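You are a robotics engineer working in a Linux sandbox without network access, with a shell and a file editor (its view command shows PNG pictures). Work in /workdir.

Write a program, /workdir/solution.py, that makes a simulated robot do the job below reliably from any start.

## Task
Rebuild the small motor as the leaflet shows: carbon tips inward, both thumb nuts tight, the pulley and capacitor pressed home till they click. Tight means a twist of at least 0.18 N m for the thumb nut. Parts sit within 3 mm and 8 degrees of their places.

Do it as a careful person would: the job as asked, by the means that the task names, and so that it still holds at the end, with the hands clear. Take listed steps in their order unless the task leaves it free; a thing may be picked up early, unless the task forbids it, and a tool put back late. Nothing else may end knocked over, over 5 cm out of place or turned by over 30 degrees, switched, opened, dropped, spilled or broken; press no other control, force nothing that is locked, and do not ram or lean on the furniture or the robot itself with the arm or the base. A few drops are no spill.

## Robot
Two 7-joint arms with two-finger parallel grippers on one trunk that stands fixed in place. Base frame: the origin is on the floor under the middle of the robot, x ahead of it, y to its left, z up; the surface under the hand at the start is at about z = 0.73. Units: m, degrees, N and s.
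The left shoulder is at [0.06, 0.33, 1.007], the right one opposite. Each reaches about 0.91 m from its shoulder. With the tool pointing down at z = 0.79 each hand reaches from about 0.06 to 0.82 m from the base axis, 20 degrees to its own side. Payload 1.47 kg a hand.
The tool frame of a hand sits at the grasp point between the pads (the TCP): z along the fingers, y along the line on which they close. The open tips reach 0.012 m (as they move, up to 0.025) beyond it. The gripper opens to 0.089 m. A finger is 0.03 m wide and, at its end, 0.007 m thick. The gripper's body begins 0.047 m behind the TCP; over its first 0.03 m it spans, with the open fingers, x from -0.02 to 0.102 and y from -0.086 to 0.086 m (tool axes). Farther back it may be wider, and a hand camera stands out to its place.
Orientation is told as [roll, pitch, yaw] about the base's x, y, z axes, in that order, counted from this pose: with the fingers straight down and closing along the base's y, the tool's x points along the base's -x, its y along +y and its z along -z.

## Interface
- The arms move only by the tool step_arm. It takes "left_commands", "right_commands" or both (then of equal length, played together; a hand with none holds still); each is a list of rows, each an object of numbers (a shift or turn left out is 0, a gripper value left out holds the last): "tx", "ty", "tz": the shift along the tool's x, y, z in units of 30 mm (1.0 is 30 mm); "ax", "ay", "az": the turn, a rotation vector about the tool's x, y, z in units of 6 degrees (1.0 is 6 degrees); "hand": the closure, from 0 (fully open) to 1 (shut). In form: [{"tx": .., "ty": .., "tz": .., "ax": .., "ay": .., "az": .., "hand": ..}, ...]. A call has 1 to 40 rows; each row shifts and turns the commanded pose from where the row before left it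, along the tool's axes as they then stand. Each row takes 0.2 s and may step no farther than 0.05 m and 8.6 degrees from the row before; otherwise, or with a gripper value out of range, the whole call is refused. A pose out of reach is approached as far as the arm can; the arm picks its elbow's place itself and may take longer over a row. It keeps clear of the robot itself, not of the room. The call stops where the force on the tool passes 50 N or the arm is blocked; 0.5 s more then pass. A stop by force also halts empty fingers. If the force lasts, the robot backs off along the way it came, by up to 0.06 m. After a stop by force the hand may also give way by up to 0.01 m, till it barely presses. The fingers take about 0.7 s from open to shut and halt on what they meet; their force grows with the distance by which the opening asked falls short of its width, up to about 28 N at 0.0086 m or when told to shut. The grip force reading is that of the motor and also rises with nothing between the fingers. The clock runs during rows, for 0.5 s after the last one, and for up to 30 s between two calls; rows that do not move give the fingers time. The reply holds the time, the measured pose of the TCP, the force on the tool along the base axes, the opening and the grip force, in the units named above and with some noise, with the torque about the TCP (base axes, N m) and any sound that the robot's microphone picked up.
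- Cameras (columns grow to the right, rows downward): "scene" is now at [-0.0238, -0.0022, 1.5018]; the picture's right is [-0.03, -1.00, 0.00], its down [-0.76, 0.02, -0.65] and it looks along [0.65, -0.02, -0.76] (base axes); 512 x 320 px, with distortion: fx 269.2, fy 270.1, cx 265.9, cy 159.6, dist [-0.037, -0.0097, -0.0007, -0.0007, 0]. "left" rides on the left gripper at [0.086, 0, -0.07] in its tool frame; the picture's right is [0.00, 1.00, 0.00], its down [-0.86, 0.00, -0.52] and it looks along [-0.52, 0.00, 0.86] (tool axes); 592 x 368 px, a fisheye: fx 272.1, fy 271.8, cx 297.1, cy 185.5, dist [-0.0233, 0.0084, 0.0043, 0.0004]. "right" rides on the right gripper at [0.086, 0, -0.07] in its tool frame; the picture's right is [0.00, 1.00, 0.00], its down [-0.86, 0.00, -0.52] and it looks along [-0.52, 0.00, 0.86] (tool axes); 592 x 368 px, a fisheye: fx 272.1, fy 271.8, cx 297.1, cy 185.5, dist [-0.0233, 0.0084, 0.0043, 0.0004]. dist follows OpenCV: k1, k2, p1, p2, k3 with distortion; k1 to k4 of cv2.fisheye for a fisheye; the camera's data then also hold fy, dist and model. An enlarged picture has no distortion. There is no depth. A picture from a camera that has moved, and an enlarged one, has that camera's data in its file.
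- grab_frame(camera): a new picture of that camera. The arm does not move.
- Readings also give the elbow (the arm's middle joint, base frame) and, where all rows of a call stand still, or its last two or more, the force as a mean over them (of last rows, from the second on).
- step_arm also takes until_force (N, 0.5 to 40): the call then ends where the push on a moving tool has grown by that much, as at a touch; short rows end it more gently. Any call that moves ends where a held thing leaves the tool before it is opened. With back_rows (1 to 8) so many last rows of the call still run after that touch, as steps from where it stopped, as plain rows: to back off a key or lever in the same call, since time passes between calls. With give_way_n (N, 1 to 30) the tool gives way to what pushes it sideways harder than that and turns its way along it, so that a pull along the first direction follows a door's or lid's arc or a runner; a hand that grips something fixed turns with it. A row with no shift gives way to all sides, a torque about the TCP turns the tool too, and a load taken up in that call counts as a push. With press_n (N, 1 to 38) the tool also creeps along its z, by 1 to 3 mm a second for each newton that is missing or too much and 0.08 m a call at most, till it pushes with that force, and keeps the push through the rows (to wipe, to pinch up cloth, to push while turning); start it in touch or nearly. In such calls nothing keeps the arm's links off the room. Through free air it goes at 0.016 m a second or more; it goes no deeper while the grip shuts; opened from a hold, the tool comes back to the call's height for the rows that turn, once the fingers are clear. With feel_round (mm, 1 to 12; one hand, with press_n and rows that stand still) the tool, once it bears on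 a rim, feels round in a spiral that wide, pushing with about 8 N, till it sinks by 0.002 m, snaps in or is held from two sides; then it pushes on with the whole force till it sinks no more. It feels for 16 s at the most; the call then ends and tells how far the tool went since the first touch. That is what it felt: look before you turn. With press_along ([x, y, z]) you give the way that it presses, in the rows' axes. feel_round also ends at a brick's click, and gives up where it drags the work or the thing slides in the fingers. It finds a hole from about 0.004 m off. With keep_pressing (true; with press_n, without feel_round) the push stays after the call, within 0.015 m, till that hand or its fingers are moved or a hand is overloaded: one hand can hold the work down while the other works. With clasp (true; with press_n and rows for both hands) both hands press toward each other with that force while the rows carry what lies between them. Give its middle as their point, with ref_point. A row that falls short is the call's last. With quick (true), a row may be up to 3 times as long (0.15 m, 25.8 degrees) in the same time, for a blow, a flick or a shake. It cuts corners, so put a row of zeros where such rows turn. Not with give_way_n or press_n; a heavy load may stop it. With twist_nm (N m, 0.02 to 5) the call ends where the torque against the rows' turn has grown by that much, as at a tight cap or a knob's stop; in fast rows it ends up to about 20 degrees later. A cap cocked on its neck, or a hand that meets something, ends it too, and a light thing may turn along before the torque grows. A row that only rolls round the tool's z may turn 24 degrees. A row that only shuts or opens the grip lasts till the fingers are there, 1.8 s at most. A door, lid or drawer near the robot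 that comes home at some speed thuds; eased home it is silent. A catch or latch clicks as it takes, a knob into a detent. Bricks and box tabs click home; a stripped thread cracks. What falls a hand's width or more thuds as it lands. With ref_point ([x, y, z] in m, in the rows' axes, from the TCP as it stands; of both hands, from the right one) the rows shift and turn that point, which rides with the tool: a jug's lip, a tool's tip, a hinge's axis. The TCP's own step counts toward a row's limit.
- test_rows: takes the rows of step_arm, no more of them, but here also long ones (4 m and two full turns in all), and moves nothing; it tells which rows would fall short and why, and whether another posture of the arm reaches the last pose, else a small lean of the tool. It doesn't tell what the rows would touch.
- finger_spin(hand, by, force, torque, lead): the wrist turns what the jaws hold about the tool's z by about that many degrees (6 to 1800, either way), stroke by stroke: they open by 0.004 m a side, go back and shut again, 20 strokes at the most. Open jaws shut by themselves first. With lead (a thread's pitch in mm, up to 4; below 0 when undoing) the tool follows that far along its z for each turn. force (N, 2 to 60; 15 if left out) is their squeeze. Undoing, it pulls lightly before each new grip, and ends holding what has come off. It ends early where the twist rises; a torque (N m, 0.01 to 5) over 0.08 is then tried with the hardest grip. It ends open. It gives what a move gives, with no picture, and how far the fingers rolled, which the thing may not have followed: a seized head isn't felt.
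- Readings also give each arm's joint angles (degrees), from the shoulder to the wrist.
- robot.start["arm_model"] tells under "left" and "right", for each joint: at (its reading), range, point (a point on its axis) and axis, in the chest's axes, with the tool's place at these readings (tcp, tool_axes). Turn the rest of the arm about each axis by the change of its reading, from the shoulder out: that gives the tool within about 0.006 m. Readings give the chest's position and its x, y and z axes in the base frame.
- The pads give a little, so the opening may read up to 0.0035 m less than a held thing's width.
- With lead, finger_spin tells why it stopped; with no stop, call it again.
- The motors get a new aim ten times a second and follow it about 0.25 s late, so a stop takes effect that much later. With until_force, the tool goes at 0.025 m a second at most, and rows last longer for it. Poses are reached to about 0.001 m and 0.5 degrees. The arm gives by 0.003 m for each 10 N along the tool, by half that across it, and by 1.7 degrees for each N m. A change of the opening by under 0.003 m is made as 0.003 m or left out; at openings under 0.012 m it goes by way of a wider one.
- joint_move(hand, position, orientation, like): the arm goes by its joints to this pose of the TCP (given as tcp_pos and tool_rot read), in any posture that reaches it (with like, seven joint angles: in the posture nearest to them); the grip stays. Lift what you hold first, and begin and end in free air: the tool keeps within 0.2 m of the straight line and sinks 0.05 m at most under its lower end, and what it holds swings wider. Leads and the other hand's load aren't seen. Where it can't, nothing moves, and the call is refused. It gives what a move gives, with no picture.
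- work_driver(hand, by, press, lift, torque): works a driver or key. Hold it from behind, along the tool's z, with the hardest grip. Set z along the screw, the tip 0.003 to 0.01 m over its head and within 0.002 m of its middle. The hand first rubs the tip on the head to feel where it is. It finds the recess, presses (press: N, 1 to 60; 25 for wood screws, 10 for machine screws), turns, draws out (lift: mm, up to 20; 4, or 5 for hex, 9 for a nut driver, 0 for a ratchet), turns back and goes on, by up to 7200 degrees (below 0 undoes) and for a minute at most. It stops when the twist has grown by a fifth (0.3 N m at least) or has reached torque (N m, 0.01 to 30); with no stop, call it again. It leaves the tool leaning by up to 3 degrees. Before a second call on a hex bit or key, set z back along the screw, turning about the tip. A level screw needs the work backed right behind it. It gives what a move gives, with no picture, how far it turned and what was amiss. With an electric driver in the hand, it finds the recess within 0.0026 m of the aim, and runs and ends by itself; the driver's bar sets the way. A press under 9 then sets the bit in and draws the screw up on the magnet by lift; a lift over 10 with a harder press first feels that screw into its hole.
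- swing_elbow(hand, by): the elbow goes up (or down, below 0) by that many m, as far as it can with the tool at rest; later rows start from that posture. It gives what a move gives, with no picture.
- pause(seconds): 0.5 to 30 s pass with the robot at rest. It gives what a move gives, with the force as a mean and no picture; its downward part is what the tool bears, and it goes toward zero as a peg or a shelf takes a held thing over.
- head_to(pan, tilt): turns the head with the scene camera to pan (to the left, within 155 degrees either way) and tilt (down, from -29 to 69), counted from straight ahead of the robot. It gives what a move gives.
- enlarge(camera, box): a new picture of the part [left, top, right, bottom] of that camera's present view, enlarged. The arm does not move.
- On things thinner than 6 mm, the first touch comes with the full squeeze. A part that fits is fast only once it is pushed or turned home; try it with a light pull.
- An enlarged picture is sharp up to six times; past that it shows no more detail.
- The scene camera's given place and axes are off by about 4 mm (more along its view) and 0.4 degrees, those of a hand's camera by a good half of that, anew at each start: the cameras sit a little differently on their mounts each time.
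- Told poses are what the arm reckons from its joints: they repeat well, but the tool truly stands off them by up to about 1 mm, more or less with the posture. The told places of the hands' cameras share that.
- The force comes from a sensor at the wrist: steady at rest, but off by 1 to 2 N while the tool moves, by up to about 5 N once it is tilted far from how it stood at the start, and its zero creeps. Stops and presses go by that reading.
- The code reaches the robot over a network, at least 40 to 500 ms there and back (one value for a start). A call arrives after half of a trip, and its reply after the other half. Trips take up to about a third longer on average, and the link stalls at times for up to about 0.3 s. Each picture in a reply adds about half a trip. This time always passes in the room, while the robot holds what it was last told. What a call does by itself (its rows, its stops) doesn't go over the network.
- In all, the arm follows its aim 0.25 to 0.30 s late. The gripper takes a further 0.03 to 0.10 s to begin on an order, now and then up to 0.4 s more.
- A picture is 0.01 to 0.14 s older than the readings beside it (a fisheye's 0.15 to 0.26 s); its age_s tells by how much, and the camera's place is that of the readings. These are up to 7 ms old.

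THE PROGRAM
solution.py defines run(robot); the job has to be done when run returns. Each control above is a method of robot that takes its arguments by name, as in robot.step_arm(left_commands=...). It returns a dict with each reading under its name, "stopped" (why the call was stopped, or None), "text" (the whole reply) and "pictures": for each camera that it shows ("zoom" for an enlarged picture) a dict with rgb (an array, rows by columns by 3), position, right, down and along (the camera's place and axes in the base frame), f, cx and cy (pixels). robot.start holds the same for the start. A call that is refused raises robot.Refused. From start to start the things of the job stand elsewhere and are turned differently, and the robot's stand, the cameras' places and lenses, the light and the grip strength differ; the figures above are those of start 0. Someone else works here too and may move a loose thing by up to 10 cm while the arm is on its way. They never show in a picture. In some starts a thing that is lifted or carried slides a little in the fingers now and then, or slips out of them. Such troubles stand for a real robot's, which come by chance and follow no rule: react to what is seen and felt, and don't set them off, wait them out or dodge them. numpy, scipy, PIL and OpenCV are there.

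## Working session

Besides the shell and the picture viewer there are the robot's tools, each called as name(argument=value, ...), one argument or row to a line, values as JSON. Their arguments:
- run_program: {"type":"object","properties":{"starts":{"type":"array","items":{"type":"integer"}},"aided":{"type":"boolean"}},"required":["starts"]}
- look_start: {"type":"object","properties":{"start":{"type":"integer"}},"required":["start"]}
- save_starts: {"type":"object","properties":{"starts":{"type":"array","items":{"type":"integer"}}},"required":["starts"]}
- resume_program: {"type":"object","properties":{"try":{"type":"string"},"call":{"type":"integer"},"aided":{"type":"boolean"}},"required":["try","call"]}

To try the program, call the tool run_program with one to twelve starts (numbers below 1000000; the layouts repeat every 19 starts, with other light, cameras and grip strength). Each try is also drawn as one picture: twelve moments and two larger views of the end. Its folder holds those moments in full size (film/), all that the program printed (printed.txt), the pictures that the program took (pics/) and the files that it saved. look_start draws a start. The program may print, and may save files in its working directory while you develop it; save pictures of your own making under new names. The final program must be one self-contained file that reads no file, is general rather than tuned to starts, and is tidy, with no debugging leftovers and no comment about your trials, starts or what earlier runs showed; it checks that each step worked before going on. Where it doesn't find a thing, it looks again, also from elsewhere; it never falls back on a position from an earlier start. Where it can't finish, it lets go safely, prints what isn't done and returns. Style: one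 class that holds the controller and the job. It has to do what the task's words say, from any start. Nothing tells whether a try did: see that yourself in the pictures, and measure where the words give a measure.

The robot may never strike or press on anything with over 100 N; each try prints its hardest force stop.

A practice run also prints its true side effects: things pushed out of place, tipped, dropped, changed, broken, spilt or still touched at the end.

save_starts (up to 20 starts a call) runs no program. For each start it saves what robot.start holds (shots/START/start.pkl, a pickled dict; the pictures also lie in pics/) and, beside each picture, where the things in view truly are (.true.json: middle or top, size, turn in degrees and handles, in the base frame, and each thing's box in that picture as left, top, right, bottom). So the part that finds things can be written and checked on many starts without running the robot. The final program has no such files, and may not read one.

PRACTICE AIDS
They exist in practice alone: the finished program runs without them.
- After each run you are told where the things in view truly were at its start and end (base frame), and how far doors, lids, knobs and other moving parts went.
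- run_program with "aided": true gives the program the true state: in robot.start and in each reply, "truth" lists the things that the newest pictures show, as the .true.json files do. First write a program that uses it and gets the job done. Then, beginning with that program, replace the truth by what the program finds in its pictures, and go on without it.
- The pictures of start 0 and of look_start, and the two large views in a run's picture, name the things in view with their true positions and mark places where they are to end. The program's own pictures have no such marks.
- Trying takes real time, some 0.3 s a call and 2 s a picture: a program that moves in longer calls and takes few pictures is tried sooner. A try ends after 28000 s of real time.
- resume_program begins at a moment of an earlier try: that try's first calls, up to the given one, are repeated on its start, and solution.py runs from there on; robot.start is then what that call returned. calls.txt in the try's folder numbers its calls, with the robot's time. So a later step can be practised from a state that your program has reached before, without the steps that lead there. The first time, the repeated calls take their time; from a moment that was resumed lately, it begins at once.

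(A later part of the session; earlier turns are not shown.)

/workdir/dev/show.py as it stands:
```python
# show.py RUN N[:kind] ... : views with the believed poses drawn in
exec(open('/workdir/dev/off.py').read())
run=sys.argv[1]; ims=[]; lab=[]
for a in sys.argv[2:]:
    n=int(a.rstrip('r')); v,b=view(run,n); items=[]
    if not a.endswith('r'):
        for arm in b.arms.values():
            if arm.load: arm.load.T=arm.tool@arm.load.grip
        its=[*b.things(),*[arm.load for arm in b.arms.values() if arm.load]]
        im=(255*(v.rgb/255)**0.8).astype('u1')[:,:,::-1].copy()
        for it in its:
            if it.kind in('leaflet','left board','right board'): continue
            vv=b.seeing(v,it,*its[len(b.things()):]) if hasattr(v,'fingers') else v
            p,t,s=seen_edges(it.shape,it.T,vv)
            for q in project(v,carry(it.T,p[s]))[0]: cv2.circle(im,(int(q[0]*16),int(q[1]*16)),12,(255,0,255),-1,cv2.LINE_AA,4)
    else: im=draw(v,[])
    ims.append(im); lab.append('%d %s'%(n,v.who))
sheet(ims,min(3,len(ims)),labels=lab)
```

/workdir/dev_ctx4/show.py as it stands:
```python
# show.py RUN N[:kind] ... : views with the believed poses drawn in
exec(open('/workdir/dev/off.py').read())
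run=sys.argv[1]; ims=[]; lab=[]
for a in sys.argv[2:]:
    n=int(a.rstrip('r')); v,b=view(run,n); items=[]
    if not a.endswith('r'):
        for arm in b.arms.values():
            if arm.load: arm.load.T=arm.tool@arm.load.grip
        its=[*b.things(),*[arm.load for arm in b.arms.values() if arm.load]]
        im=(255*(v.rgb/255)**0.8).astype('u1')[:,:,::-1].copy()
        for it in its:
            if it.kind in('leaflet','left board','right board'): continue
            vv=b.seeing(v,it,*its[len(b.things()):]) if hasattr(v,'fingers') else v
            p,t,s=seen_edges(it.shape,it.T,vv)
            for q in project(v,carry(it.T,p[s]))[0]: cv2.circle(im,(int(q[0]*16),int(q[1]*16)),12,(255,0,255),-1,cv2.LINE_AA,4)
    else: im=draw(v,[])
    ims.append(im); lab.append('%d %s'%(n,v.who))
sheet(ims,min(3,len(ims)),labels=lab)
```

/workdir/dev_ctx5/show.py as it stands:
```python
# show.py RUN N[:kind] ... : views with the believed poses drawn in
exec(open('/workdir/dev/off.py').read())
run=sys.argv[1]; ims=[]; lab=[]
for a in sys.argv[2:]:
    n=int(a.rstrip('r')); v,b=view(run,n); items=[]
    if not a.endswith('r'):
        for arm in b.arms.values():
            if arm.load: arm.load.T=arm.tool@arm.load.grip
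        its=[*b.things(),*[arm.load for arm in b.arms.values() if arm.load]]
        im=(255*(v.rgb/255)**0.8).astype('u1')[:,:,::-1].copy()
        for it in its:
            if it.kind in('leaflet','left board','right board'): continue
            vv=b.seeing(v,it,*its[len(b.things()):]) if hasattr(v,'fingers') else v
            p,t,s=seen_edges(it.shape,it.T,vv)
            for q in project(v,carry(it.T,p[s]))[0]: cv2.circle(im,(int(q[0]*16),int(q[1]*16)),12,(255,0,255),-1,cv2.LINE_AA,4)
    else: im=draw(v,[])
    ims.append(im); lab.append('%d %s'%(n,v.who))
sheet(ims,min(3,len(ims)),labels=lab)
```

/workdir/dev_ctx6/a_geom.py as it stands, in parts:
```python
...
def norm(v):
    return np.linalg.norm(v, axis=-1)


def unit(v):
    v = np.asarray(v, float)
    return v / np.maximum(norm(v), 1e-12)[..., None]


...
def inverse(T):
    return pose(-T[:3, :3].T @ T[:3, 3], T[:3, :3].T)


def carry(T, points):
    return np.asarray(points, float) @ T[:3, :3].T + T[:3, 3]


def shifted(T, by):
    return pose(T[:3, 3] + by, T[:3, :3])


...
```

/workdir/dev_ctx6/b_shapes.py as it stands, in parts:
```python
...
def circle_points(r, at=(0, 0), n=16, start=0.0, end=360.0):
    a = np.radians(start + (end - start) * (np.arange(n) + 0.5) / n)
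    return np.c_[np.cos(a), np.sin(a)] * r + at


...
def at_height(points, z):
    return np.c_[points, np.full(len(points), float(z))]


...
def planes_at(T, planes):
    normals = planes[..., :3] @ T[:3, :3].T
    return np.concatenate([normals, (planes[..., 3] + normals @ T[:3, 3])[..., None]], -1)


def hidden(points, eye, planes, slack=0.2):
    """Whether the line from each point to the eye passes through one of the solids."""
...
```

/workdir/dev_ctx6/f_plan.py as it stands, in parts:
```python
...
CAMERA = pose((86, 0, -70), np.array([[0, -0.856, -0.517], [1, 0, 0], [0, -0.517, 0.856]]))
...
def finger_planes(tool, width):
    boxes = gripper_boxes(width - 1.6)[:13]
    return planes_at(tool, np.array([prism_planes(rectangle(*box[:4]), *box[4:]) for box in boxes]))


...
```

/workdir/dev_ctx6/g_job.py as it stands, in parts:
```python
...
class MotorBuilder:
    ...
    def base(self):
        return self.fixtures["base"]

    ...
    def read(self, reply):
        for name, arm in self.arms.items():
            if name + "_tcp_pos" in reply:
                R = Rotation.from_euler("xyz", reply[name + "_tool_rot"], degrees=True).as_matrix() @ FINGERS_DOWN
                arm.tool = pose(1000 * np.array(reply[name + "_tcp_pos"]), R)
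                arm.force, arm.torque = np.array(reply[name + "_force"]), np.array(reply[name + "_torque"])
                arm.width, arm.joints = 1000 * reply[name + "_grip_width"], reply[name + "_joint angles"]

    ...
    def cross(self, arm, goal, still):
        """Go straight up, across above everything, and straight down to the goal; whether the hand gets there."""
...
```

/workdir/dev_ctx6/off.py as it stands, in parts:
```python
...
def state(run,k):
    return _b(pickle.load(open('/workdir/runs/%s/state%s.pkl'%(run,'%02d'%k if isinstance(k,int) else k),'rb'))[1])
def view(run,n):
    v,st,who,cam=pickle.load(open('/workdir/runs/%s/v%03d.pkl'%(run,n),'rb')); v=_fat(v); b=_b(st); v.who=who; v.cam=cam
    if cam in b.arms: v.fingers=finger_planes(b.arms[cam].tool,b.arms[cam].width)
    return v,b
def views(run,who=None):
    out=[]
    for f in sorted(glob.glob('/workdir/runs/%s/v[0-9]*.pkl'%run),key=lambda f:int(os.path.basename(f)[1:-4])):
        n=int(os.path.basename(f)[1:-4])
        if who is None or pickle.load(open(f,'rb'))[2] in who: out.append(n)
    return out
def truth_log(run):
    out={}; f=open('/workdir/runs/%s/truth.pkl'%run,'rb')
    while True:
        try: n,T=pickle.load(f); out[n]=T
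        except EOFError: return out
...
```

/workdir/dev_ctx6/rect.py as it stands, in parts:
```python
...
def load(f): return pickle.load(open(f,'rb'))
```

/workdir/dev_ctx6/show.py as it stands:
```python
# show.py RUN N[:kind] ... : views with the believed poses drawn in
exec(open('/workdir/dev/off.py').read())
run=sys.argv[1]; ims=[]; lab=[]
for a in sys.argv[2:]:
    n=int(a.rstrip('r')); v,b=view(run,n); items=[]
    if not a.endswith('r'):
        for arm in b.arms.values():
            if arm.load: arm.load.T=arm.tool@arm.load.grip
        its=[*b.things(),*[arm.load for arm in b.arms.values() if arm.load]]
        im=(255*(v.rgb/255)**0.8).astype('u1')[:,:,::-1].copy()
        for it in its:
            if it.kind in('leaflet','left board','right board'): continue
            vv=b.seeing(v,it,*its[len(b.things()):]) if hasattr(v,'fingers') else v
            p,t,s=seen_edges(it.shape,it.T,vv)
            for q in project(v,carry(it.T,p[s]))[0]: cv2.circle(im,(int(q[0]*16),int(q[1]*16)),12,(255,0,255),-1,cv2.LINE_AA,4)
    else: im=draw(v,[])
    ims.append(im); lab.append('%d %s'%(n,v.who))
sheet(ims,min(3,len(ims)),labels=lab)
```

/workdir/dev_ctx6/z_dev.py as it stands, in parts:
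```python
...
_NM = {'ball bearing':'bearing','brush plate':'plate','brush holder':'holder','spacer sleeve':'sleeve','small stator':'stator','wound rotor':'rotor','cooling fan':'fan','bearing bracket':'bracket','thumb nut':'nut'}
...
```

```bash
cd /workdir; grep -a -E "^\[(398|399|400|401|402|403|417|418|419|420|431|432|433|444|445) " runs/021_start41/log.txt | sed 's/  */ /g' | cut -c1-200; grep -a -E "^\[(29[2-6]) " runs/021_start40/log.txt | sed 's/  */ /g' | cut -c1-220;  grep -a -E "^\[(49[3-7]) " runs/021_start45/log.txt | sed 's/  */ /g' | cut -c1-220
```

```text
[398 1190] step_a r 2 [ 594.3 -334.6 804. ] F [-0.5 0.8 -0.1] M [-0.11 -0.06 0.02] w28.8 j-44,42
[399 1192] step_a r 9 {'until_force': 6} [ 594.6 -334.8 767.7] F [-0.5 0.8 0. ] M [-0.11 -0.06 0.03] w28.8 j-40,40
[399 1192] off [ 0.7 -0.2 -0.6] [-0.1 -0. -0.2]
[400 1194] step_a r 1 [ 594.6 -334.8 767.7] F [-0.4 0.8 0.1] M [-0.11 -0.04 0.02] w18.2 j-40,40
[400 1194] off [ 0.7 -0.2 -0.6] [-0.1 -0. 0.3]
[401 1200] step_a r 27 [ 655.3 -115.3 914.8] F [-0.4 0.7 -0.1] M [-0.09 -0.05 0.02] w18.2 j-17,-76
[401 1200] off [-0.8 -0.5 -0.6] [ 0. -0.1 0.1]
[402 1200] view right [203. 0. 395. 192.] register
[402 1200] fit fit_base base sup0.73 sc0.93 [656. -50.3 743.9] z[0.002 0. 1. ] yaw-90.1 d [-0. -0.4 0. ] [ 0. 0.1 -0.2]
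[403 1200] view right [247. 194. 347. 294.] close_up
[403 1200] held sup0.84 sc1.01
[403 1200] sight washer [-0.9 1.4 -1.9] [ 0.2 -0. -0.1] ERR[ 1.8 -0.7 -0.8] tilt 0.1/0
[403 1200] !!!! SETBACK the washer has slid too far in the fingers
[403 1200] ==== STEP 13 washer call 403 recover
[403 1200] spots [514. -18. 730.] [ 654. -543. 730.] [684. 182. 739.]
[417 1242] step_a r 2 [514.2 -18. 791.5] F [-0.7 0.6 0.2] M [-0.08 -0.1 0.02] w28.5 j18,14
[418 1246] step_a r 11 {'until_force': 6} [514. -17.6 755. ] F [-2.4 -0.7 4.6] M [-0.07 -0.03 0.02] w28.5 j17,15
[418 1246] off [-0. -0.1 1.8] [0. 0. 0.]
[419 1247] step_a r 1 [515.8 -16.8 757.3] F [-0.9 0.4 6.6] M [-0.13 -0.06 0.02] w9.0 j17,15
[419 1247] off [1.8 0.7 4.1] [ 0.1 -0.3 0. ]
[420 1250] step_a r 1 [515.6 -16.9 757.2] F [-0.7 0.8 0. ] M [-0.11 -0.1 0.02] w29.1 j17,15
[420 1250] off [1.6 0.6 4. ] [ 0.1 -0.2 0. ]
[420 1250] !!!! SETBACK the fingers did not close on the washer
[420 1250] ==== STEP 13 washer call 420 recover
[431 1282] step_a r 11 {'until_force': 6} [514.3 -17. 755.2] F [-2.3 -1.2 5. ] M [-0.06 -0.06 0.04] w29.1 j49,4
[431 1282] off [ 0.2 -0.5 2. ] [-0.3 0.1 0.1]
[432 1283] step_a r 1 [515.9 -16.7 757. ] F [-1. -0.8 8.6] M [-0.16 -0.1 0.02] w9.0 j49,4
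[432 1283] off [ 1.8 -0.2 3.8] [-0.1 -0.2 -0.4]
[433 1285] step_a r 1 [515.6 -16.9 756.9] F [-0.6 0.7 0. ] M [-0.1 -0.08 0.02] w28.5 j49,4
[433 1285] off [ 1.5 -0.4 3.7] [-0.2 -0.1 -0.4]
[433 1285] !!!! SETBACK the fingers did not close on the washer
[433 1285] ==== STEP 13 washer call 433 recover
[444 1317] step_a r 11 {'until_force': 6} [516.4 -16.8 755.1] F [-1.9 0.1 4.3] M [-0.19 0. 0.04] w28.8 j19,-44
[444 1317] off [ 0.5 -0.1 1.9] [ 0. -0.1 0.1]
[445 1319] step_a r 1 [517.7 -16. 757.3] F [-1.2 0.3 7.3] M [-0.14 -0.11 0.02] w10.2 j19,-44
[445 1319] off [1.8 0.7 4.1] [ 0.2 -0.3 0.1]
[292 814] step_a l 9 {'until_force': 6} [ 485.8 -246.5 774.4] F [-0.5 -0.2 0.1] M [ 0.01 -0.08 -0.01] w22.9 j24,39
[293 816] step_a l 1 [ 485.9 -246.5 774.5] F [-0.3 -0.4 0. ] M [ 0.02 -0.05 -0.01] w12.8 j24,40
[293 816] off [ 0.2 -0.2 0.4] [0.2 0.1 0.3]
[294 820] step_a l 20 [527.2 216.7 914.4] F [-0.4 -0.3 -0.1] M [ 0.02 -0.07 -0.01] w12.8 j103,-29
[294 820] off [-0.4 -0. 1.7] [ 0.2 0. -0. ]
[295 823] step_a l 12 [ 483.4 300.9 1002. ] F [-0.3 0.1 0.1] M [-0.03 -0.05 0.02] w12.8 j128,12
[295 823] off [-0.5 -0.1 2. ] [-0.1 0. 0.1]
[295 823] !!!! SETBACK joint_move was refused: it found no way there; nothing moved
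[295 823] ==== STEP 4 sleeve call 295 recover
[295 823] spots [596. 413. 739.] [416. 153. 730.] [ 551. -362. 730.]
[296 828] step_a l 12 [584.3 410.1 811.2] F [-0.3 -0.4 0.4] M [ 0. -0.02 -0.01] w12.8 j165,-20
[493 1439] step_a r 9 {'until_force': 6} [ 687.6 -426. 762.1] F [ 0.9 -0.5 -0.4] M [0.08 0.13 0.04] w38.8 j-16,50
[494 1441] step_a r 1 [ 687.7 -426. 762.2] F [ 1. -0.4 -0.4] M [0.06 0.14 0.05] w28.0 j-16,50
[495 1449] step_a r 36 [631.9 64.3 918.1] F [ 0.4 -0.9 -0.3] M [0.02 0.03 0.16] w28.0 j18,-151
[495 1449] off [-1.4 0.5 1.1] [ 0.1 -0.1 -0. ]
[496 1452] step_a r 15 [ 584.1 -51.5 1000.9] F [ 0.9 0.3 -1. ] M [-0.05 0.13 0.02] w28.0 j-7,-2
[496 1452] off [-0.3 -1.5 0.9] [ 0. -0.1 0. ]
[496 1452] !!!! SETBACK joint_move was refused: it found no way there; nothing moved
[496 1452] ==== STEP 18 pulley call 496 recover
[496 1452] spots [517. 98. 730.] [687. 333. 739.] [ 617. -387. 730.]
[497 1458] step_a r 16 [ 631. -386.6 797.9] F [ 0.7 -0.1 -1.7] M [-0.01 0.14 0.01] w28.0 j-18,-12
[497 1458] off [ 0.8 0.8 -0.6] [-0. 0.2 0.4]
```

```bash
cd /workdir; cat /tmp/t7.py; python /tmp/t7.py 021_start40 286 300; python /tmp/t7.py 021_start45 492 500; grep -a -c "joint_ " runs/021_start*/log.txt; tail -3 runs/021_start45/calls.txt | cut -c1-200; grep -a -n "joint_move" runs/021_start45/calls.txt | cut -c1-260 | tail -4
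```

```text
exec(open('/workdir/dev/off.py').read())
run=sys.argv[1]
for n in views(run):
    if not int(sys.argv[2])<=n<=int(sys.argv[3]): continue
    v,b=view(run,n)
    if v.cam in b.arms:
        a=b.arms[v.cam]; w,s,r=posture(a.shoulder,a.tool)
        print(n,v.cam[0],v.who[:8],a.tool[:3,3].round(),'z',a.tool[:3,2].round(2),'st%.0f r%.0f'%(s,r),np.round(a.joints).astype(int))
286 l register [517. 150. 930.] z [ 0.25  0.01 -0.97] st389 r25 [ 12  -2  11 130  -9  39  30]
288 l inspect [434. -52. 932.] z [ 0.51  0.05 -0.86] st409 r60 [ 27   6  27 122 -44  44  90]
290 l close_up [ 486. -247.  810.] z [ 0.31 -0.39 -0.86] st527 r3 [ 30  48  28  90 -51  21  37]
runs/021_start40/log.txt:19
runs/021_start41/log.txt:35
runs/021_start45/log.txt:21
runs/021_start56/log.txt:12
527 1520.3 s step_arm
528 1525.2 s step_arm
529 1530.0 s joint_move
481:481 1408.4 s joint_move
502:502 1469.5 s joint_move
518:518 1506.0 s joint_move
529:529 1530.0 s joint_move
```

```bash
cd /workdir; f(){ grep -a -E "^\[($2) " runs/$1/log.txt | grep -av "off \|step_a\|  view" | sed 's/  */ /g' | cut -c1-${3:-190}; echo; }; f 021_start40 "55[0-9]|56[0-9]"; f 021_start45 "47[0-9]|48[0-9]"; f 021_start56 "41[0-9]|42[0-9]"; f 021_start56 "15[4-9]|160"; f 021_start41 "20[7-9]|21[0-3]"
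```

```text
[550 1382] SHORT 3.6 gate 29.0 end 3.2 dF [-0.3 0.2 1.6]
[553 1385] fit fit_base base sup0.67 sc0.66 [553.4 150.3 743. ] z[0.001 0.002 1. ] yaw-90.3 d [-0.2 0.2 -0. ] [-0.1 -0. -0.2]
[553 1385] fit fit_base base sup0.68 sc0.66 [553.4 150.3 743.1] z[0.001 0.002 1. ] yaw-90.3 d [-2.1 0.2 -0. ] [-0.1 -0. -0.2]
[553 1385] fit fit_base base sup0.68 sc0.66 [553.4 150.3 743. ] z[0.001 0.002 1. ] yaw-90.3 d [ 1.8 0.2 -0. ] [-0.1 -0. -0.2]
[553 1385] fit fit_base base sup0.68 sc0.67 [553.4 150.3 743. ] z[0.001 0.002 1. ] yaw-90.3 d [-0.2 -1.8 -0. ] [-0.1 -0. -0.2]
[553 1385] fit fit_base base sup0.67 sc0.66 [553.4 150.3 743. ] z[0.001 0.002 1. ] yaw-90.3 d [-0.2 2.2 -0.1] [-0.1 -0. -0.2]
[553 1385] fit sits_at bearing sup0.88 sc1.11 [553.3 151.1 864.9] z[-0.017 -0.006 -1. ] yaw-0.3 d [-0.2 0.5 -0.2] [-0.2 0.9 0.1]
[553 1385] fit sits_at bearing sup0.91 sc1.13 [553.3 151.1 865.3] z[-0.009 0.036 -0.999] yaw-0.3 d [-0.2 0.5 -2.8] [ 2.2 0.4 -0. ]
[553 1385] fit sits_at bearing sup0.45 sc0.67 [553.7 150.6 869.4] z[ 0.018 0.001 -1. ] yaw-0.3 d [ 0.2 0. -1.6] [ 0.2 -1.1 0. ]
[553 1385] SITS True
[553 1385] ==== STEP 15 nut call 553 
[553 1385] plan nut 1.8 left w 25.6 [ 0. 0. 34.] yaw-240 lean-1 roll1 c0.0 l0.0 | yaw-225 lean0 roll0 c0.0 l0.0 
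[553 1385] plan nut 1.8 left w 25.6 [ 0. 0. 34.] yaw-225 lean-1 roll2 c0.0 l0.0 | yaw-225 lean0 roll0 c0.0 l0.0 
[553 1385] plan nut 1.8 left w 25.6 [ 0. 0. 34.] yaw-240 lean-1 roll1 c0.0 l0.0 | yaw-225 lean0 roll0 c0.0 l0.0 
[555 1393] note nut sc1.18 [ 413.4 -164.5 746.8] z[-0. 0. 1.] ERR[-33.6 -62.5 -0.2] tilt 0.0/0
[555 1393] plan nut 1.8 left w 25.6 [ 0. 0. 34.] yaw-238 lean0 roll-0 c0.0 l0.0 | yaw-225 lean0 roll0 c0.0 l0.0 
[557 1399] follow sc0.25 sup0.31
[557 1399] !!!! SETBACK the nut does not lie as it did
[557 1399] ==== STEP 15 nut call 557 recover
[564 1406] PARTS 4s nut 1.05 [ 513 -180 747] up1.0; nut 1.04 [ 447 -103 747] up1.0;
[564 1406] ==== STEP 15 nut call 564 
[564 1406] plan nut 3.5 left w 25.6 [ 0. 0. 34.] yaw-209 lean-3 roll1 c1.6 l0.0 | yaw-135 lean-0 roll0 c0.1 l0.0 
[564 1406] plan nut 1.9 left w 25.6 [ 0. 0. 34.] yaw-210 lean-2 roll-2 c0.1 l0.0 | yaw-135 lean-0 roll0 c0.1 l0.0 
[564 1406] plan nut 1.9 left w 25.6 [ 0. 0. 34.] yaw-210 lean-2 roll-2 c0.1 l0.0 | yaw-135 lean-0 roll0 c0.1 l0.0 
[566 1419] note nut sc1.17 [ 447.4 -102.1 746.8] z[-0. -0. 1.] ERR[ 0.4 -0.1 -0.2] tilt 0.0/0
[566 1419] plan nut 3.4 left w 25.6 [ 0. 0. 34.] yaw-200 lean0 roll-0 c1.5 l0.0 | yaw-135 lean-0 roll0 c0.1 l0.0 
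[568 1425] note nut sc1.10 [ 447.3 -101.7 746.8] z[-0. -0. 1.] ERR[ 0.3 0.3 -0.2] tilt 0.0/0
[568 1425] plan nut 1.9 left w 25.6 [ 0. 0. 34.] yaw-200 lean0 roll-0 c0.0 l0.0 | yaw-135 lean-0 roll0 c0.1 l0.0 

[470 1373] SHORT 6.5 gate 9.0 end -2.0 dF [-0.4 0.3 1. ]
[473 1380] ==== STEP 18 pulley call 473 
[473 1380] plan pulley 2.1 right w 30 [13. 0. 27.] yaw-260 lean-23 roll0 c0.7 l0.0 | yaw-135 lean60 roll-0 c1.2 l0.0 
[473 1380] plan pulley 2.1 right w 30 [13. 0. 27.] yaw-260 lean-23 roll0 c0.7 l0.0 | yaw-135 lean60 roll-0 c1.2 l0.0 
[475 1390] joint_ l 0 {'position': [0.33, 0.58, 1.01], 'orientation': [0.0, 0.0, -137.21402557470276], 'like': [-42.78597442529724, -20.93057925709983, 0.0, 129.90055616569228, 0.0, 71.03002
[477 1395] note pulley sc1.01 [ 667.8 -316.4 747.3] z[ 0.2 -0.98 0.09] 
[477 1395] plan pulley 2.1 right w 30 [13. 0. 27.] yaw-259 lean-25 roll0 c0.7 l0.0 | yaw-135 lean60 roll-0 c1.2 l0.0 
[479 1402] follow sc0.19 sup0.14
[479 1402] !!!! SETBACK the pulley does not lie as it did
[479 1402] ==== STEP 18 pulley call 479 recover
[481 1408] joint_ r 0 {'position': [0.33, -0.58, 1.01], 'orientation': [0.0, 0.0, 137.19117496792157], 'like': [-42.808825032078445, -20.903329344154564, 0.0, 129.87772038761796, 0.0, 71.025
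[487 1408] PARTS 8s pulley 0.97 [ 685 -417 744] up0.0;
[487 1408] ==== STEP 18 pulley call 487 
[487 1408] plan pulley 2.8 right w 30 [17. 0. 24.] yaw-75 lean-15 roll0 c0.7 l0.0 | yaw-120 lean75 roll-0 c1.9 l0.0 
[487 1408] plan pulley 2.8 right w 30 [17. 0. 24.] yaw-75 lean-15 roll0 c0.7 l0.0 | yaw-120 lean75 roll-0 c1.9 l0.0 
[489 1425] note pulley sc0.94 [ 682.6 -411.7 744.8] z[ 0.19 -0.98 0. ] 
[489 1425] plan pulley 6.1 right w 30 [17. 0. 24.] yaw-259 lean-15 roll0 c3.9 l0.0 | yaw-120 lean75 roll-0 c1.9 l0.0 

[410 1126] joint_ r 0 {'position': [0.6360603127763899, -0.0006809873925227521, 1.0], 'orientation': [0.0, 0.0, -150.24557025479896], 'like': [29.754429745201044, 44.76157508704756, 0.0, 46.
[411 1128] joint_ r 0 {'position': [0.49194832765062196, 0.0086017388614366, 0.983528071428151], 'orientation': [0.0, 31.000000000000007, -164.3986915504401], 'like': [44.521155030611546, -1
[413 1130] note nut sc1.20 [ 584.7 -184.1 746.9] z[0. 0. 1.] ERR[-120.3 -374.1 -120.1] tilt 0.0/0
[413 1130] spots [569. 147. 730.] [704. 642. 730.] [ 739. -353. 730.]
[413 1130] plan nut 8.9 right w 25.6 [ 5. 0. 30.] yaw-163 lean15 roll0 c0.1 l0.0 | yaw-135 lean15 roll0 c8.4 l0.0 STAGE
[415 1140] follow sc0.18 sup0.07
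[415 1140] !!!! SETBACK the nut does not lie as it did
[415 1140] ==== STEP 16 nut call 415 recover
[419 1146] PARTS 2s nut 0.99 [ 650 -233 747] up1.0;
[419 1146] ==== STEP 16 nut call 419 
[421 1154] note nut sc0.98 [ 650.7 -232.6 746.9] z[0. 0. 1.] ERR[ -54.3 -422.6 -120.1] tilt 0.0/0
[421 1154] spots [569. 147. 730.] [704. 642. 730.] [ 739. -353. 730.]
[421 1154] plan nut 10.4 right w 25.6 [ 5. 0. 30.] yaw-195 lean15 roll0 c1.6 l0.0 | yaw-135 lean15 roll0 c8.4 l0.0 STAGE
[423 1166] note nut sc1.08 [ 650.2 -233.8 746.9] z[-0. 0. 1.] ERR[ -54.8 -423.8 -120.1] tilt 0.0/0
[423 1166] plan nut 8.9 right w 25.6 [ 5. 0. 30.] yaw-195 lean15 roll0 c0.1 l0.0 | yaw-135 lean15 roll0 c8.4 l0.0 STAGE

[154 409] note stator sc1.22 [849.3 503.3 759. ] z[ 0.28 -0. 0.96] ERR[ 1.3 -0.7 -0. ] tilt 16.1/16
[154 409] plan stator 2.0 left w 58 [30. 0. 39.] yaw-172 lean29 roll-3 c0.7 l0.0 | yaw-270 lean45 roll0 c1.0 l0.0 
[159 422] fit fit_base base sup0.12 sc0.27 [704.8 151.5 744.1] z[0. 0. 1.] yaw-89.7 d [0.1 0.3 0.1] [-0.1 -0.1 0.2]
[159 422] fit fit_base base sup0.15 sc0.29 [706.2 151.5 743.9] z[-0.001 -0. 1. ] yaw-89.9 d [-0.4 0.3 -0.1] [-0.1 -0.1 0.1]
[159 422] fit fit_base base sup0.13 sc0.26 [702.8 151. 743.9] z[0. 0. 1.] yaw-90.2 d [ 0.2 -0.2 -0. ] [-0.1 -0.1 -0.2]
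[159 422] fit fit_base base sup0.17 sc0.33 [705.5 154.2 744. ] z[-0. -0. 1.] yaw-90.1 d [0.8 0.9 0. ] [-0.1 -0.1 -0.1]
[159 422] fit fit_base base sup0.12 sc0.26 [705.2 149.4 743.9] z[-0. 0. 1.] yaw-89.8 d [ 0.5 0.2 -0.1] [-0.1 -0.1 0.2]
[160 422] fit fit_base base sup0.09 sc0.23 [724.3 199.9 743.7] z[0. 0. 1.] yaw-47.6 d [ 0.5 -0.1 0. ] [-0. -0.1 0.4]
[160 422] fit fit_base base sup0.15 sc0.37 [720.4 176.6 743.6] z[-0. -0. 1.] yaw-83.9 d [1. 0.4 0. ] [-0.1 -0.1 0.1]
[160 422] fit fit_base base sup0.14 sc0.28 [720.8 194.2 743.7] z[ 0. -0. 1.] yaw-65.9 d [-0.7 -1.1 0.1] [-0. -0.1 0.1]
[160 422] !!!! SETBACK the base is not where it was
[160 422] ==== STEP 6 stator call 160 recover
[160 422] spots [567. 149. 730.] [ 747. -351. 730.] [702. 644. 730.]

[207 664] note stator sc1.16 [785.2 324. 759. ] z[0.2 0.12 0.97] ERR[-0.8 -1. 1. ] tilt 13.3/12
[207 664] plan stator 3.3 left w 58 [23. 0. 46.] yaw-240 lean44 roll13 c2.5 l0.0 | yaw90 lean45 roll0 c0.9 l0.0 
[212 675] fit fit_base base sup0.27 sc0.24 [654.2 -51. 743. ] z[-0. 0.001 1. ] yaw-90.4 d [ 0.1 -0.3 0. ] [-0. -0.1 -0.3]
[212 675] fit fit_base base sup0.24 sc0.23 [656.1 -50.4 743. ] z[ 0. -0. 1.] yaw-89.5 d [-0. 0.3 -0. ] [ 0. -0.1 0.5]
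[212 675] fit fit_base base sup0.24 sc0.20 [653.4 -50.7 743. ] z[-0. 0. 1.] yaw-89.8 d [1.3 0.1 0.1] [-0. -0.1 0.3]
[212 675] fit fit_base base sup0.26 sc0.24 [654.2 -51. 743. ] z[-0. 0. 1.] yaw-90.4 d [ 0.1 -2.2 0. ] [-0. -0.1 -0.3]
[212 675] fit fit_base base sup0.27 sc0.24 [654.2 -51.1 742.9] z[-0. 0.001 1. ] yaw-90.4 d [ 0.1 1.7 -0. ] [-0. -0.1 -0.3]
[213 675] fit fit_base base sup0.08 sc0.28 [ 654.3 -168.2 743.7] z[0. 0. 1.] yaw-128.8 d [ 0. -1.3 0.1] [-0.1 -0.1 0.3]
[213 675] fit fit_base base sup0.05 sc0.24 [ 662.4 -163.6 743.6] z[-0. 0. 1.] yaw-111.2 d [-0.2 0.2 -0. ] [-0. -0.1 -0.2]
[213 675] fit fit_base base sup0.06 sc0.24 [ 686.3 -138.9 743.6] z[-0. 0. 1.] yaw-72.2 d [-0.7 0.3 -0.1] [ 0. -0.1 -0.1]
[213 675] !!!! SETBACK the base is not where it was
[213 675] ==== STEP 6 stator call 213 recover
[213 675] spots [ 622. -543. 730.] [517. -33. 730.] [682. 182. 739.]
```

```bash
cd /workdir; python dev/show.py 021_start56 159 160 && cp /tmp/m.png /tmp/m1.png && python dev/show.py 021_start40 46 122 131 140 && python -c "
import cv2,numpy as np
a,b=cv2.imread('/tmp/m1.png'),cv2.imread('/tmp/m.png'); print(a.shape,b.shape)
w=max(a.shape[1],b.shape[1]); p=lambda x:np.pad(x,((0,0),(0,w-x.shape[1]),(0,0)))
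m=np.vstack([p(a),p(b)]); s=1200/max(m.shape[:2]); cv2.imwrite('/tmp/m.png',cv2.resize(m,None,fx=s,fy=s,interpolation=cv2.INTER_AREA))"
```

```text
(592, 1184, 3) (1184, 1776, 3)
```

View /tmp/m.png

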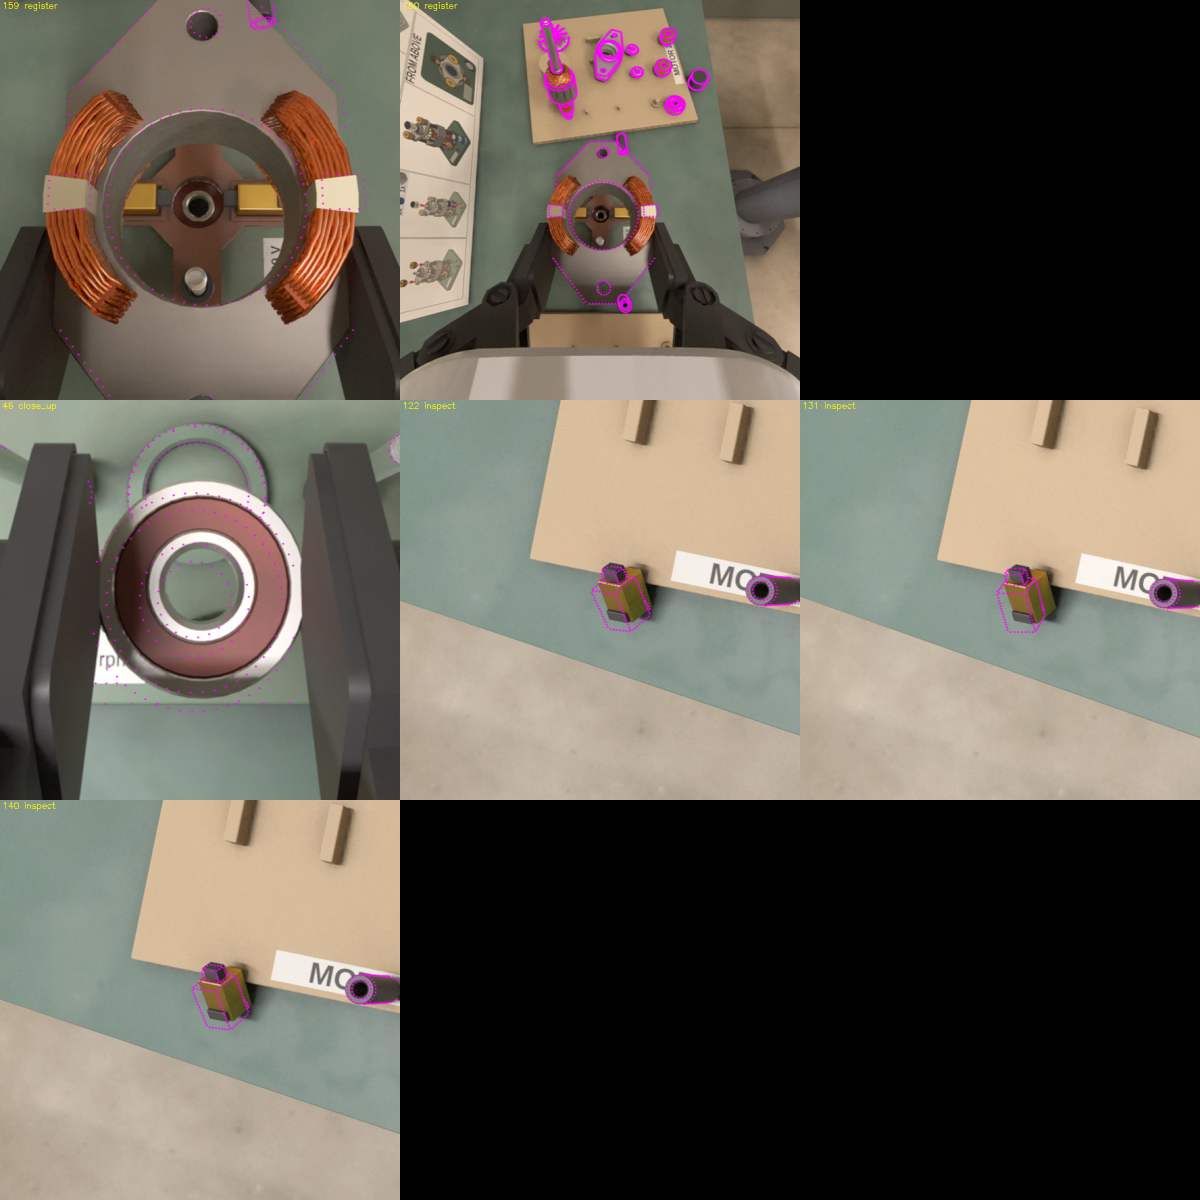

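```bash
cd /workdir; cat > /tmp/th.py <<'EOF'
exec(open('/workdir/dev/off.py').read())
for run in sys.argv[2:]:
    TL=truth_log(run); b=state(run,'_end'); last=None; print(run,np.round(b.base.T[:3,3],1))
    for n,T in TL.items():
        h=[(tuple(np.round(carry(inverse(b.base.T),1000*np.array(t['centre']))).astype(int).tolist()),t['tilt']) for t in T if _NM.get(t['name'],t['name'])==sys.argv[1] and norm(1000*np.array(t['centre'][:2])-b.base.T[:2,3])<60 and t['centre'][2]<0.79]
        if h and h!=last: print('  ',n,h); last=h
EOF
python /tmp/th.py holder 021_start41 021_start40 | cut -c1-100 | head -60
```

```text
021_start41 [656.  -50.3 743.9]
   104 [((0, 25, 41), 2)]
   106 [((1, 25, 39), 1)]
   107 [((1, 25, 38), 1)]
   108 [((0, 27, 31), 10)]
   144 [((0, 27, 31), 10), ((0, -28, 39), 1)]
   146 [((0, 27, 31), 10), ((0, -27, 30), 1)]
   147 [((0, 27, 31), 10), ((0, -28, 29), 0)]
021_start40 [553.6 150.4 743.2]
   109 [((1, 29, 41), 0)]
   110 [((1, 30, 42), 1)]
   111 [((1, 29, 40), 0)]
   112 [((1, 28, 41), 1)]
   113 [((1, 29, 34), 0)]
   114 [((1, 29, 41), 0)]
   116 [((0, 28, 40), 0)]
   117 [((0, 28, 31), 0)]
   118 [((0, 28, 30), 0)]
   119 [((0, 27, 30), 0)]
   240 [((1, -28, 37), 3), ((0, 27, 30), 0)]
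   242 [((0, -26, 37), 3), ((0, 27, 30), 0)]
   243 [((0, -27, 38), 3), ((0, 27, 30), 0)]
   244 [((1, -26, 31), 2), ((0, 27, 30), 0)]
   245 [((1, -26, 37), 2), ((0, 27, 30), 0)]
   247 [((-1, -27, 38), 2), ((0, 27, 30), 0)]
   248 [((0, -28, 38), 2), ((0, 27, 30), 0)]
   250 [((0, -27, 31), 2), ((0, 27, 30), 0)]
   251 [((0, -27, 37), 2), ((0, 28, 32), 4)]
   253 [((0, -27, 37), 3), ((0, 28, 32), 4)]
   256 [((1, -25, 33), 2), ((1, 28, 30), 0)]
   257 [((1, -26, 38), 2), ((1, 28, 30), 0)]
   260 [((1, -26, 31), 2), ((1, 28, 30), 0)]
   261 [((0, -26, 37), 2), ((0, 28, 32), 5)]
   263 [((0, -26, 38), 3), ((0, 28, 32), 5)]
   265 [((-1, -27, 38), 2), ((0, 28, 32), 5)]
   266 [((-1, -27, 31), 2), ((0, 27, 30), 0)]
   267 [((-1, -26, 37), 2), ((0, 28, 32), 5)]
   269 [((0, -27, 39), 2), ((1, 28, 33), 6)]
   270 [((0, -27, 39), 1), ((1, 27, 33), 6)]
   271 [((0, -29, 39), 1), ((1, 26, 34), 5)]
   272 [((-1, -29, 31), 1), ((0, 25, 31), 0)]
   273 [((-1, -29, 38), 1), ((1, 26, 32), 4)]
   275 [((0, -25, 39), 1), ((0, 26, 30), 0)]
   276 [((0, -24, 38), 1), ((0, 26, 30), 0)]
   277 [((0, -23, 35), 0), ((0, 26, 30), 0)]
   278 [((0, -24, 37), 1), ((0, 26, 30), 0)]
   280 [((0, -27, 38), 1), ((0, 26, 30), 0)]
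   282 [((1, -26, 38), 1), ((0, 26, 30), 0)]
   283 [((1, -26, 35), 1), ((0, 26, 30), 0)]
   284 [((1, -26, 34), 0), ((0, 26, 30), 0)]
   580 [((1, -26, 34), 0), ((0, 25, 30), 0)]
   607 [((1, -26, 34), 0), ((0, 26, 30), 0)]
```

```bash
cd /workdir; sed -n '/^def cropped/,$p' dev/c_vision.py
```

```text
def cropped(view, point, half, grain):
    """The part of the view within half (mm) of the point, at grain mm a pixel."""
    pixel, depth = project(view, point)
    zoom, size = depth / (view.f * grain), 2 * int(half / grain) + 1
    shift = (size - 1) / 2 - zoom * pixel
    source = blurred(view, 0.4 / zoom) if zoom < 0.7 else view.rgb
    rgb = cv2.warpAffine(source, np.c_[np.eye(2) * zoom, shift], (size, size), flags=cv2.INTER_CUBIC, borderMode=cv2.BORDER_REPLICATE)
    return SimpleNamespace(**{**vars(view), "f": view.f * zoom, "centre": view.centre * zoom + shift, "rgb": rgb, "cache": {}})


def project(view, points):
    """Pixels and depths of points."""
    local = (np.asarray(points, float) - view.T[:3, 3]) @ view.T[:3, :3]
    depth = np.maximum(local[..., 2], 1e-3)
    return view.centre + view.f * local[..., :2] / depth[..., None], depth


def ray(view, pixels):
    flat = (np.asarray(pixels, float) - view.centre) / view.f
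    return unit(np.concatenate([flat, np.ones(flat.shape[:-1] + (1,))], -1) @ view.T[:3, :3].T)


def raw_pixel(lens, T, point):
    """Where the point shows in the unenlarged picture of a camera at T."""
    local = carry(inverse(T), point)
    angle = np.radians(angle_between(local, Z))
    spread = angle if "fish" in lens.get("model", "") else np.tan(min(angle, 1.2))
    return np.array([lens["cx"], lens["cy"]]) + lens["f"] * spread * (1 + lens["dist"][0] * spread ** 2) * unit(local[:2])


def on_level(view, pixels, z):
    rays = ray(view, pixels)
    return view.T[:3, 3] + rays * ((z - view.T[2, 3]) / np.minimum(rays[..., 2:], -1e-3))


def in_frame(view, pixels, border=2):
    height, width = view.rgb.shape[:2]
    return (pixels >= border).all(-1) & (pixels < (width - 1 - border, height - 1 - border)).all(-1)


def blurred(view, sigma):
    sigma = 0.7 * 1.5 ** max(0, round(np.log(sigma / 0.7) / np.log(1.5)))
    if sigma not in view.cache:
        view.cache[sigma] = cv2.GaussianBlur(view.rgb, (0, 0), sigma)
    return view.cache[sigma]


def sample(image, pixels):
    flat = pixels.reshape(len(pixels), -1, 2).astype(np.float32)
    values = cv2.remap(image, flat, None, cv2.INTER_LINEAR, borderMode=cv2.BORDER_REPLICATE)
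    return values.reshape(pixels.shape[:-1] + image.shape[2:])


def image_normals(view, points, tangents):
    """Unit normals of the edges in the picture, and how little each edge is foreshortened."""
    pixels, depth = project(view, points)
    along = project(view, points + 0.1 * tangents)[0] - pixels
    return unit(along[:, ::-1] * [1, -1]), norm(along) * depth / (0.1 * view.f)


def seen_edges(shape, T, view, most=1000):
    """The shape's edge points and tangents (own frame), and which of them the view should show."""
    eye = carry(inverse(T), view.T[:3, 3])
    points, tangents = (thinned(values, most) for values in outline(shape, eye))
    world = carry(T, points)
    shown = in_frame(view, project(view, world)[0]) & (image_normals(view, world, tangents @ T[:3, :3].T)[1] > 0.25)
    shown[shown] = ~hidden(points[shown], eye, shape.planes)
    shown[shown] = ~hidden(world[shown], view.T[:3, 3], view.blockers)
    return points, tangents, shown


def find_edges(view, pixels, normals, reach):
    """For each pixel, the offset along its normal to the best edge within reach, and that edge's strength (0 to 1)."""
    step = max(0.7, reach / 7)
    offsets = step * np.arange(-int(reach / step) - 2, int(reach / step) + 3)
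    along = normals[:, ::-1] * [1, -1]
    lines = pixels[:, None, None] + offsets[:, None, None] * normals[:, None, None]
    strips = sample(blurred(view, step), lines + step * np.array([-3, -1.5, 0, 1.5, 3])[:, None] * along[:, None, None])
    profile = strips.mean(2)
    slope = norm(profile[:, 2:] - profile[:, :-2])
    unevenness = norm(strips[:, 1:-1, 3:].mean(2) - strips[:, 1:-1, :2].mean(2))
    contrast = np.maximum(slope - 0.3 * unevenness, 0) / (norm(profile[:, 1:-1]) + 60)
    peak = (slope[:, 1:-1] > slope[:, :-2]) & (slope[:, 1:-1] >= slope[:, 2:])
    strength = peak * np.clip((contrast[:, 1:-1] - 0.015) / 0.06, 0, 1)
    merit = strength * contrast[:, 1:-1] ** 0.35 * np.exp(-1.5 * (offsets[2:-2] / reach) ** 2)
    best, rows = merit.argmax(1), np.arange(len(pixels))
    before, top, after = (slope[rows, best + k] for k in range(3))
    fraction = np.clip(0.5 * (after - before) / np.maximum(2 * top - before - after, 1e-6), -0.5, 0.5)
    return offsets[2:-2][best] + fraction * step, strength[rows, best]


def pixel_rates(view, world, normals, origin):
    """How far each edge pixel moves along its normal for a shift (mm) or a turn about origin (radians)."""
    pixels, depth = project(view, world)
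    flat = (pixels - view.centre) / view.f
    by_shift = (np.c_[normals, -np.sum(normals * flat, 1)] * (view.f / depth)[:, None]) @ view.T[:3, :3].T
    return np.c_[by_shift, np.cross(world - origin, by_shift)]


def belief(shift, tilt, spin=None):
    """The information of a pose known to within these spreads (mm, degrees)."""
    spreads = np.r_[np.broadcast_to(shift, 3), np.radians([tilt, tilt, tilt if spin is None else spin])]
    return np.diag(spreads ** -2.0)


def belief_about(frame, T, shift, turns):
    """The information of the pose T, given spreads along and about the axes of another frame, at that frame's origin."""
    back = frame[:3, :3].T
    rates = np.block([[back, back @ np.cross(np.eye(3), T[:3, 3] - frame[:3, 3])], [np.zeros((3, 3)), back]])
    return rates.T @ np.diag(np.r_[shift, np.radians(turns)] ** -2.0) @ rates


def fit_pose(shape, T, views, reaches=(3.0, 1.5, 0.8, 0.5), prior=None, anchor=None):
    """Pull the shape's edges onto those in the views; reaches are the search widths (mm), round by round."""
    prior = belief(10, 20) if prior is None else prior
    anchor = T if anchor is None else anchor
    information, support = prior, []
    for reach in reaches:
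        seen = [(view, *seen_edges(shape, T, view)) for view in views]
        for _ in range(3):
            rates, offsets, weights, widths, support = [], [], [], [], []
            for view, points, tangents, shown in seen:
                if shown.sum() < 8:
                    support.append(0.0)
                    continue
                world = carry(T, points[shown])
                pixels, depth = project(view, world)
                normals = image_normals(view, world, tangents[shown] @ T[:3, :3].T)[0]
                scale = view.f / np.median(depth)
                width = max(2.2, reach * scale)
                offset, strength = find_edges(view, pixels, normals, width)
                support.append(np.mean(np.minimum(2 * strength, 1) * (np.abs(offset) < max(1.1, 0.35 * scale))))
                rates.append(pixel_rates(view, world, normals, T[:3, 3]))
                offsets.append(offset)
                weights.append(strength * min(1.0, 60 / shown.sum()))
                widths.append(np.full(len(offset), width))
            if not rates:
                return SimpleNamespace(T=T, support=0.0, supports=support, information=prior)
            J, r, w, width = np.vstack(rates), *(np.concatenate(a) for a in (offsets, weights, widths))
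            step = np.zeros(6)
            for _ in range(3):
                robust = w / (1 + ((r - J @ step) / (0.3 * width)) ** 2) ** 2 / (0.25 * width) ** 2
                information = J.T @ (J * robust[:, None]) + prior
                step = np.linalg.solve(information, J.T @ (robust * r) - prior @ difference(T, anchor))
            T = nudged(T, step)
    return SimpleNamespace(T=T, support=float(np.mean(support)), supports=support, information=information)


def loosened(information, spread):
    """The information left once a further error, given as a covariance, is allowed for."""
    return np.linalg.inv(np.linalg.inv(information) + spread)


def merged(T, information, other, other_information):
    """The pose that best suits two estimates, and its information."""
    total = information + other_information
    return nudged(T, np.linalg.solve(total, other_information @ difference(other, T))), total


def surprise(T, information, other, other_information):
    """By how many spreads two estimates differ."""
    step = difference(other, T)
    return np.sqrt(step @ loosened(information, np.linalg.inv(other_information)) @ step)


def calibrate(sightings, priors):
    """A camera's mount correction and the poses of fixed things, from sightings (name, view, fit) and priors (pose, information)."""
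    names = list(priors)
    whiteners = [np.linalg.cholesky(loosened(fit.information, np.linalg.inv(belief(0.25, 0.08)))).T for _, _, fit in sightings]

    def unpack(x):
        return nudged(np.eye(4), x[0]), {name: nudged(priors[name][0], step) for name, step in zip(names, x[1:])}

    def misfit(x):
        x = x.reshape(-1, 6)
        mount, poses = unpack(x)
        errors = [W @ difference(view.told @ mount @ inverse(view.T) @ fit.T, poses[name])
                  for (name, view, fit), W in zip(sightings, whiteners)]
        errors += [np.sqrt(priors[name][1]) @ step for name, step in zip(names, x[1:])]
        return np.concatenate(errors + [np.sqrt(belief(3.5, 0.35)) @ x[0]])

    scale = np.tile([1, 1, 1, 0.003, 0.003, 0.003], len(names) + 1)
    return unpack(optimize.least_squares(misfit, 0 * scale, loss="soft_l1", x_scale=scale).x.reshape(-1, 6))
```

```bash
cd /workdir; cat > /tmp/t.py <<'EOF'
exec(open('/workdir/dev/off.py').read())
import re
for run in sys.argv[1:]:
    log=open('/workdir/runs/%s/log.txt'%run,errors='ignore').read()
    for n in views(run,['register']):
        v,b=view(run,n); arm=b.arms[v.cam]
        if not arm.load: continue
        sup=max(map(float,re.findall(r'\[%d \d+\] +fit fit_base base sup([\d.]+)'%n,log)),default=0)
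        points=carry(b.base.T,at_height(circle_points(1,n=24)*(70,56),0))
        out=[]
        for back,aside in ((25,0),(60,0),(95,0),(25,45),(25,-45),(25,70)):
            x=unit(arm.tool[:3,0]*(1,1,0)); tool=shifted(arm.tool,(25-back)*x+aside*np.cross(Z,x))
            bl=np.concatenate([finger_planes(tool,arm.width),planes_at(tool@arm.load.grip,arm.load.shape.planes)])
            out.append('%.2f'%hidden(points,carry(tool,CAMERA[:3,3]),bl).mean())
        if float(out[0])>0.3 or sup<0.65: print(n,arm.load.kind,'lean%.0f'%np.degrees(np.arcsin(arm.tool[2,0])),'sup',sup,*out)
EOF
python /tmp/t.py 021_start56 021_start41 021_start45
```

```text
41 bearing lean45 sup 0.65 0.33 0.25 0.00 0.25 0.29 0.25
60 plate lean15 sup 0.45 0.25 0.17 0.08 0.38 0.46 0.42
159 stator lean45 sup 0.17 1.00 1.00 0.54 0.75 0.71 0.62
160 stator lean45 sup 0.15 1.00 1.00 0.54 0.75 0.71 0.62
177 stator lean15 sup 0.71 0.33 0.25 0.17 0.38 0.38 0.33
241 sleeve lean-45 sup 0.47 0.00 0.00 0.00 0.00 0.00 0.00
270 fan lean45 sup 0.46 0.46 0.29 0.17 0.46 0.54 0.38
322 washer lean30 sup 0.63 0.25 0.08 0.00 0.33 0.12 0.38
391 nut lean-0 sup 0.56 0.00 0.00 0.00 0.00 0.00 0.00
41 bearing lean45 sup 0.63 0.33 0.21 0.00 0.25 0.29 0.25
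58 plate lean15 sup 0.43 0.25 0.17 0.08 0.42 0.42 0.42
101 holder lean60 sup 0.75 0.67 0.25 0.17 0.54 0.58 0.46
190 sleeve lean45 sup 0.79 0.33 0.17 0.04 0.29 0.21 0.25
212 stator lean45 sup 0.27 1.00 0.83 0.50 0.71 0.71 0.58
213 stator lean45 sup 0.08 1.00 0.83 0.50 0.71 0.71 0.58
238 stator lean15 sup 0.52 0.33 0.25 0.17 0.38 0.38 0.29
275 sleeve lean75 sup 0.7 0.58 0.54 0.38 0.50 0.79 0.42
304 sleeve lean60 sup 0.7 0.42 0.21 0.17 0.25 0.38 0.38
348 fan lean15 sup 0.52 0.17 0.00 0.00 0.12 0.17 0.00
53 bearing lean45 sup 0.67 0.33 0.25 0.00 0.25 0.25 0.25
74 plate lean15 sup 0.42 0.25 0.17 0.08 0.42 0.46 0.42
169 stator lean15 sup 0.7 0.33 0.25 0.17 0.33 0.38 0.25
200 rotor lean75 sup 0.0 1.00 0.88 1.00 0.92 0.92 0.79
201 rotor lean75 sup 0.3 1.00 0.88 1.00 0.92 0.92 0.79
204 rotor lean57 sup 0.15 0.75 0.42 0.33 0.62 0.54 0.54
205 rotor lean57 sup 0.48 0.75 0.42 0.33 0.62 0.54 0.54
288 fan lean30 sup 0.55 0.33 0.17 0.00 0.38 0.33 0.29
304 bracket lean30 sup 0.64 0.33 0.25 0.17 0.50 0.50 0.38
322 washer lean0 sup 0.61 0.00 0.00 0.00 0.00 0.00 0.00
464 capacitor lean-45 sup 0.62 0.00 0.00 0.00 0.00 0.00 0.00
520 pulley lean75 sup 0.53 0.96 0.79 0.62 0.71 0.58 0.62
```

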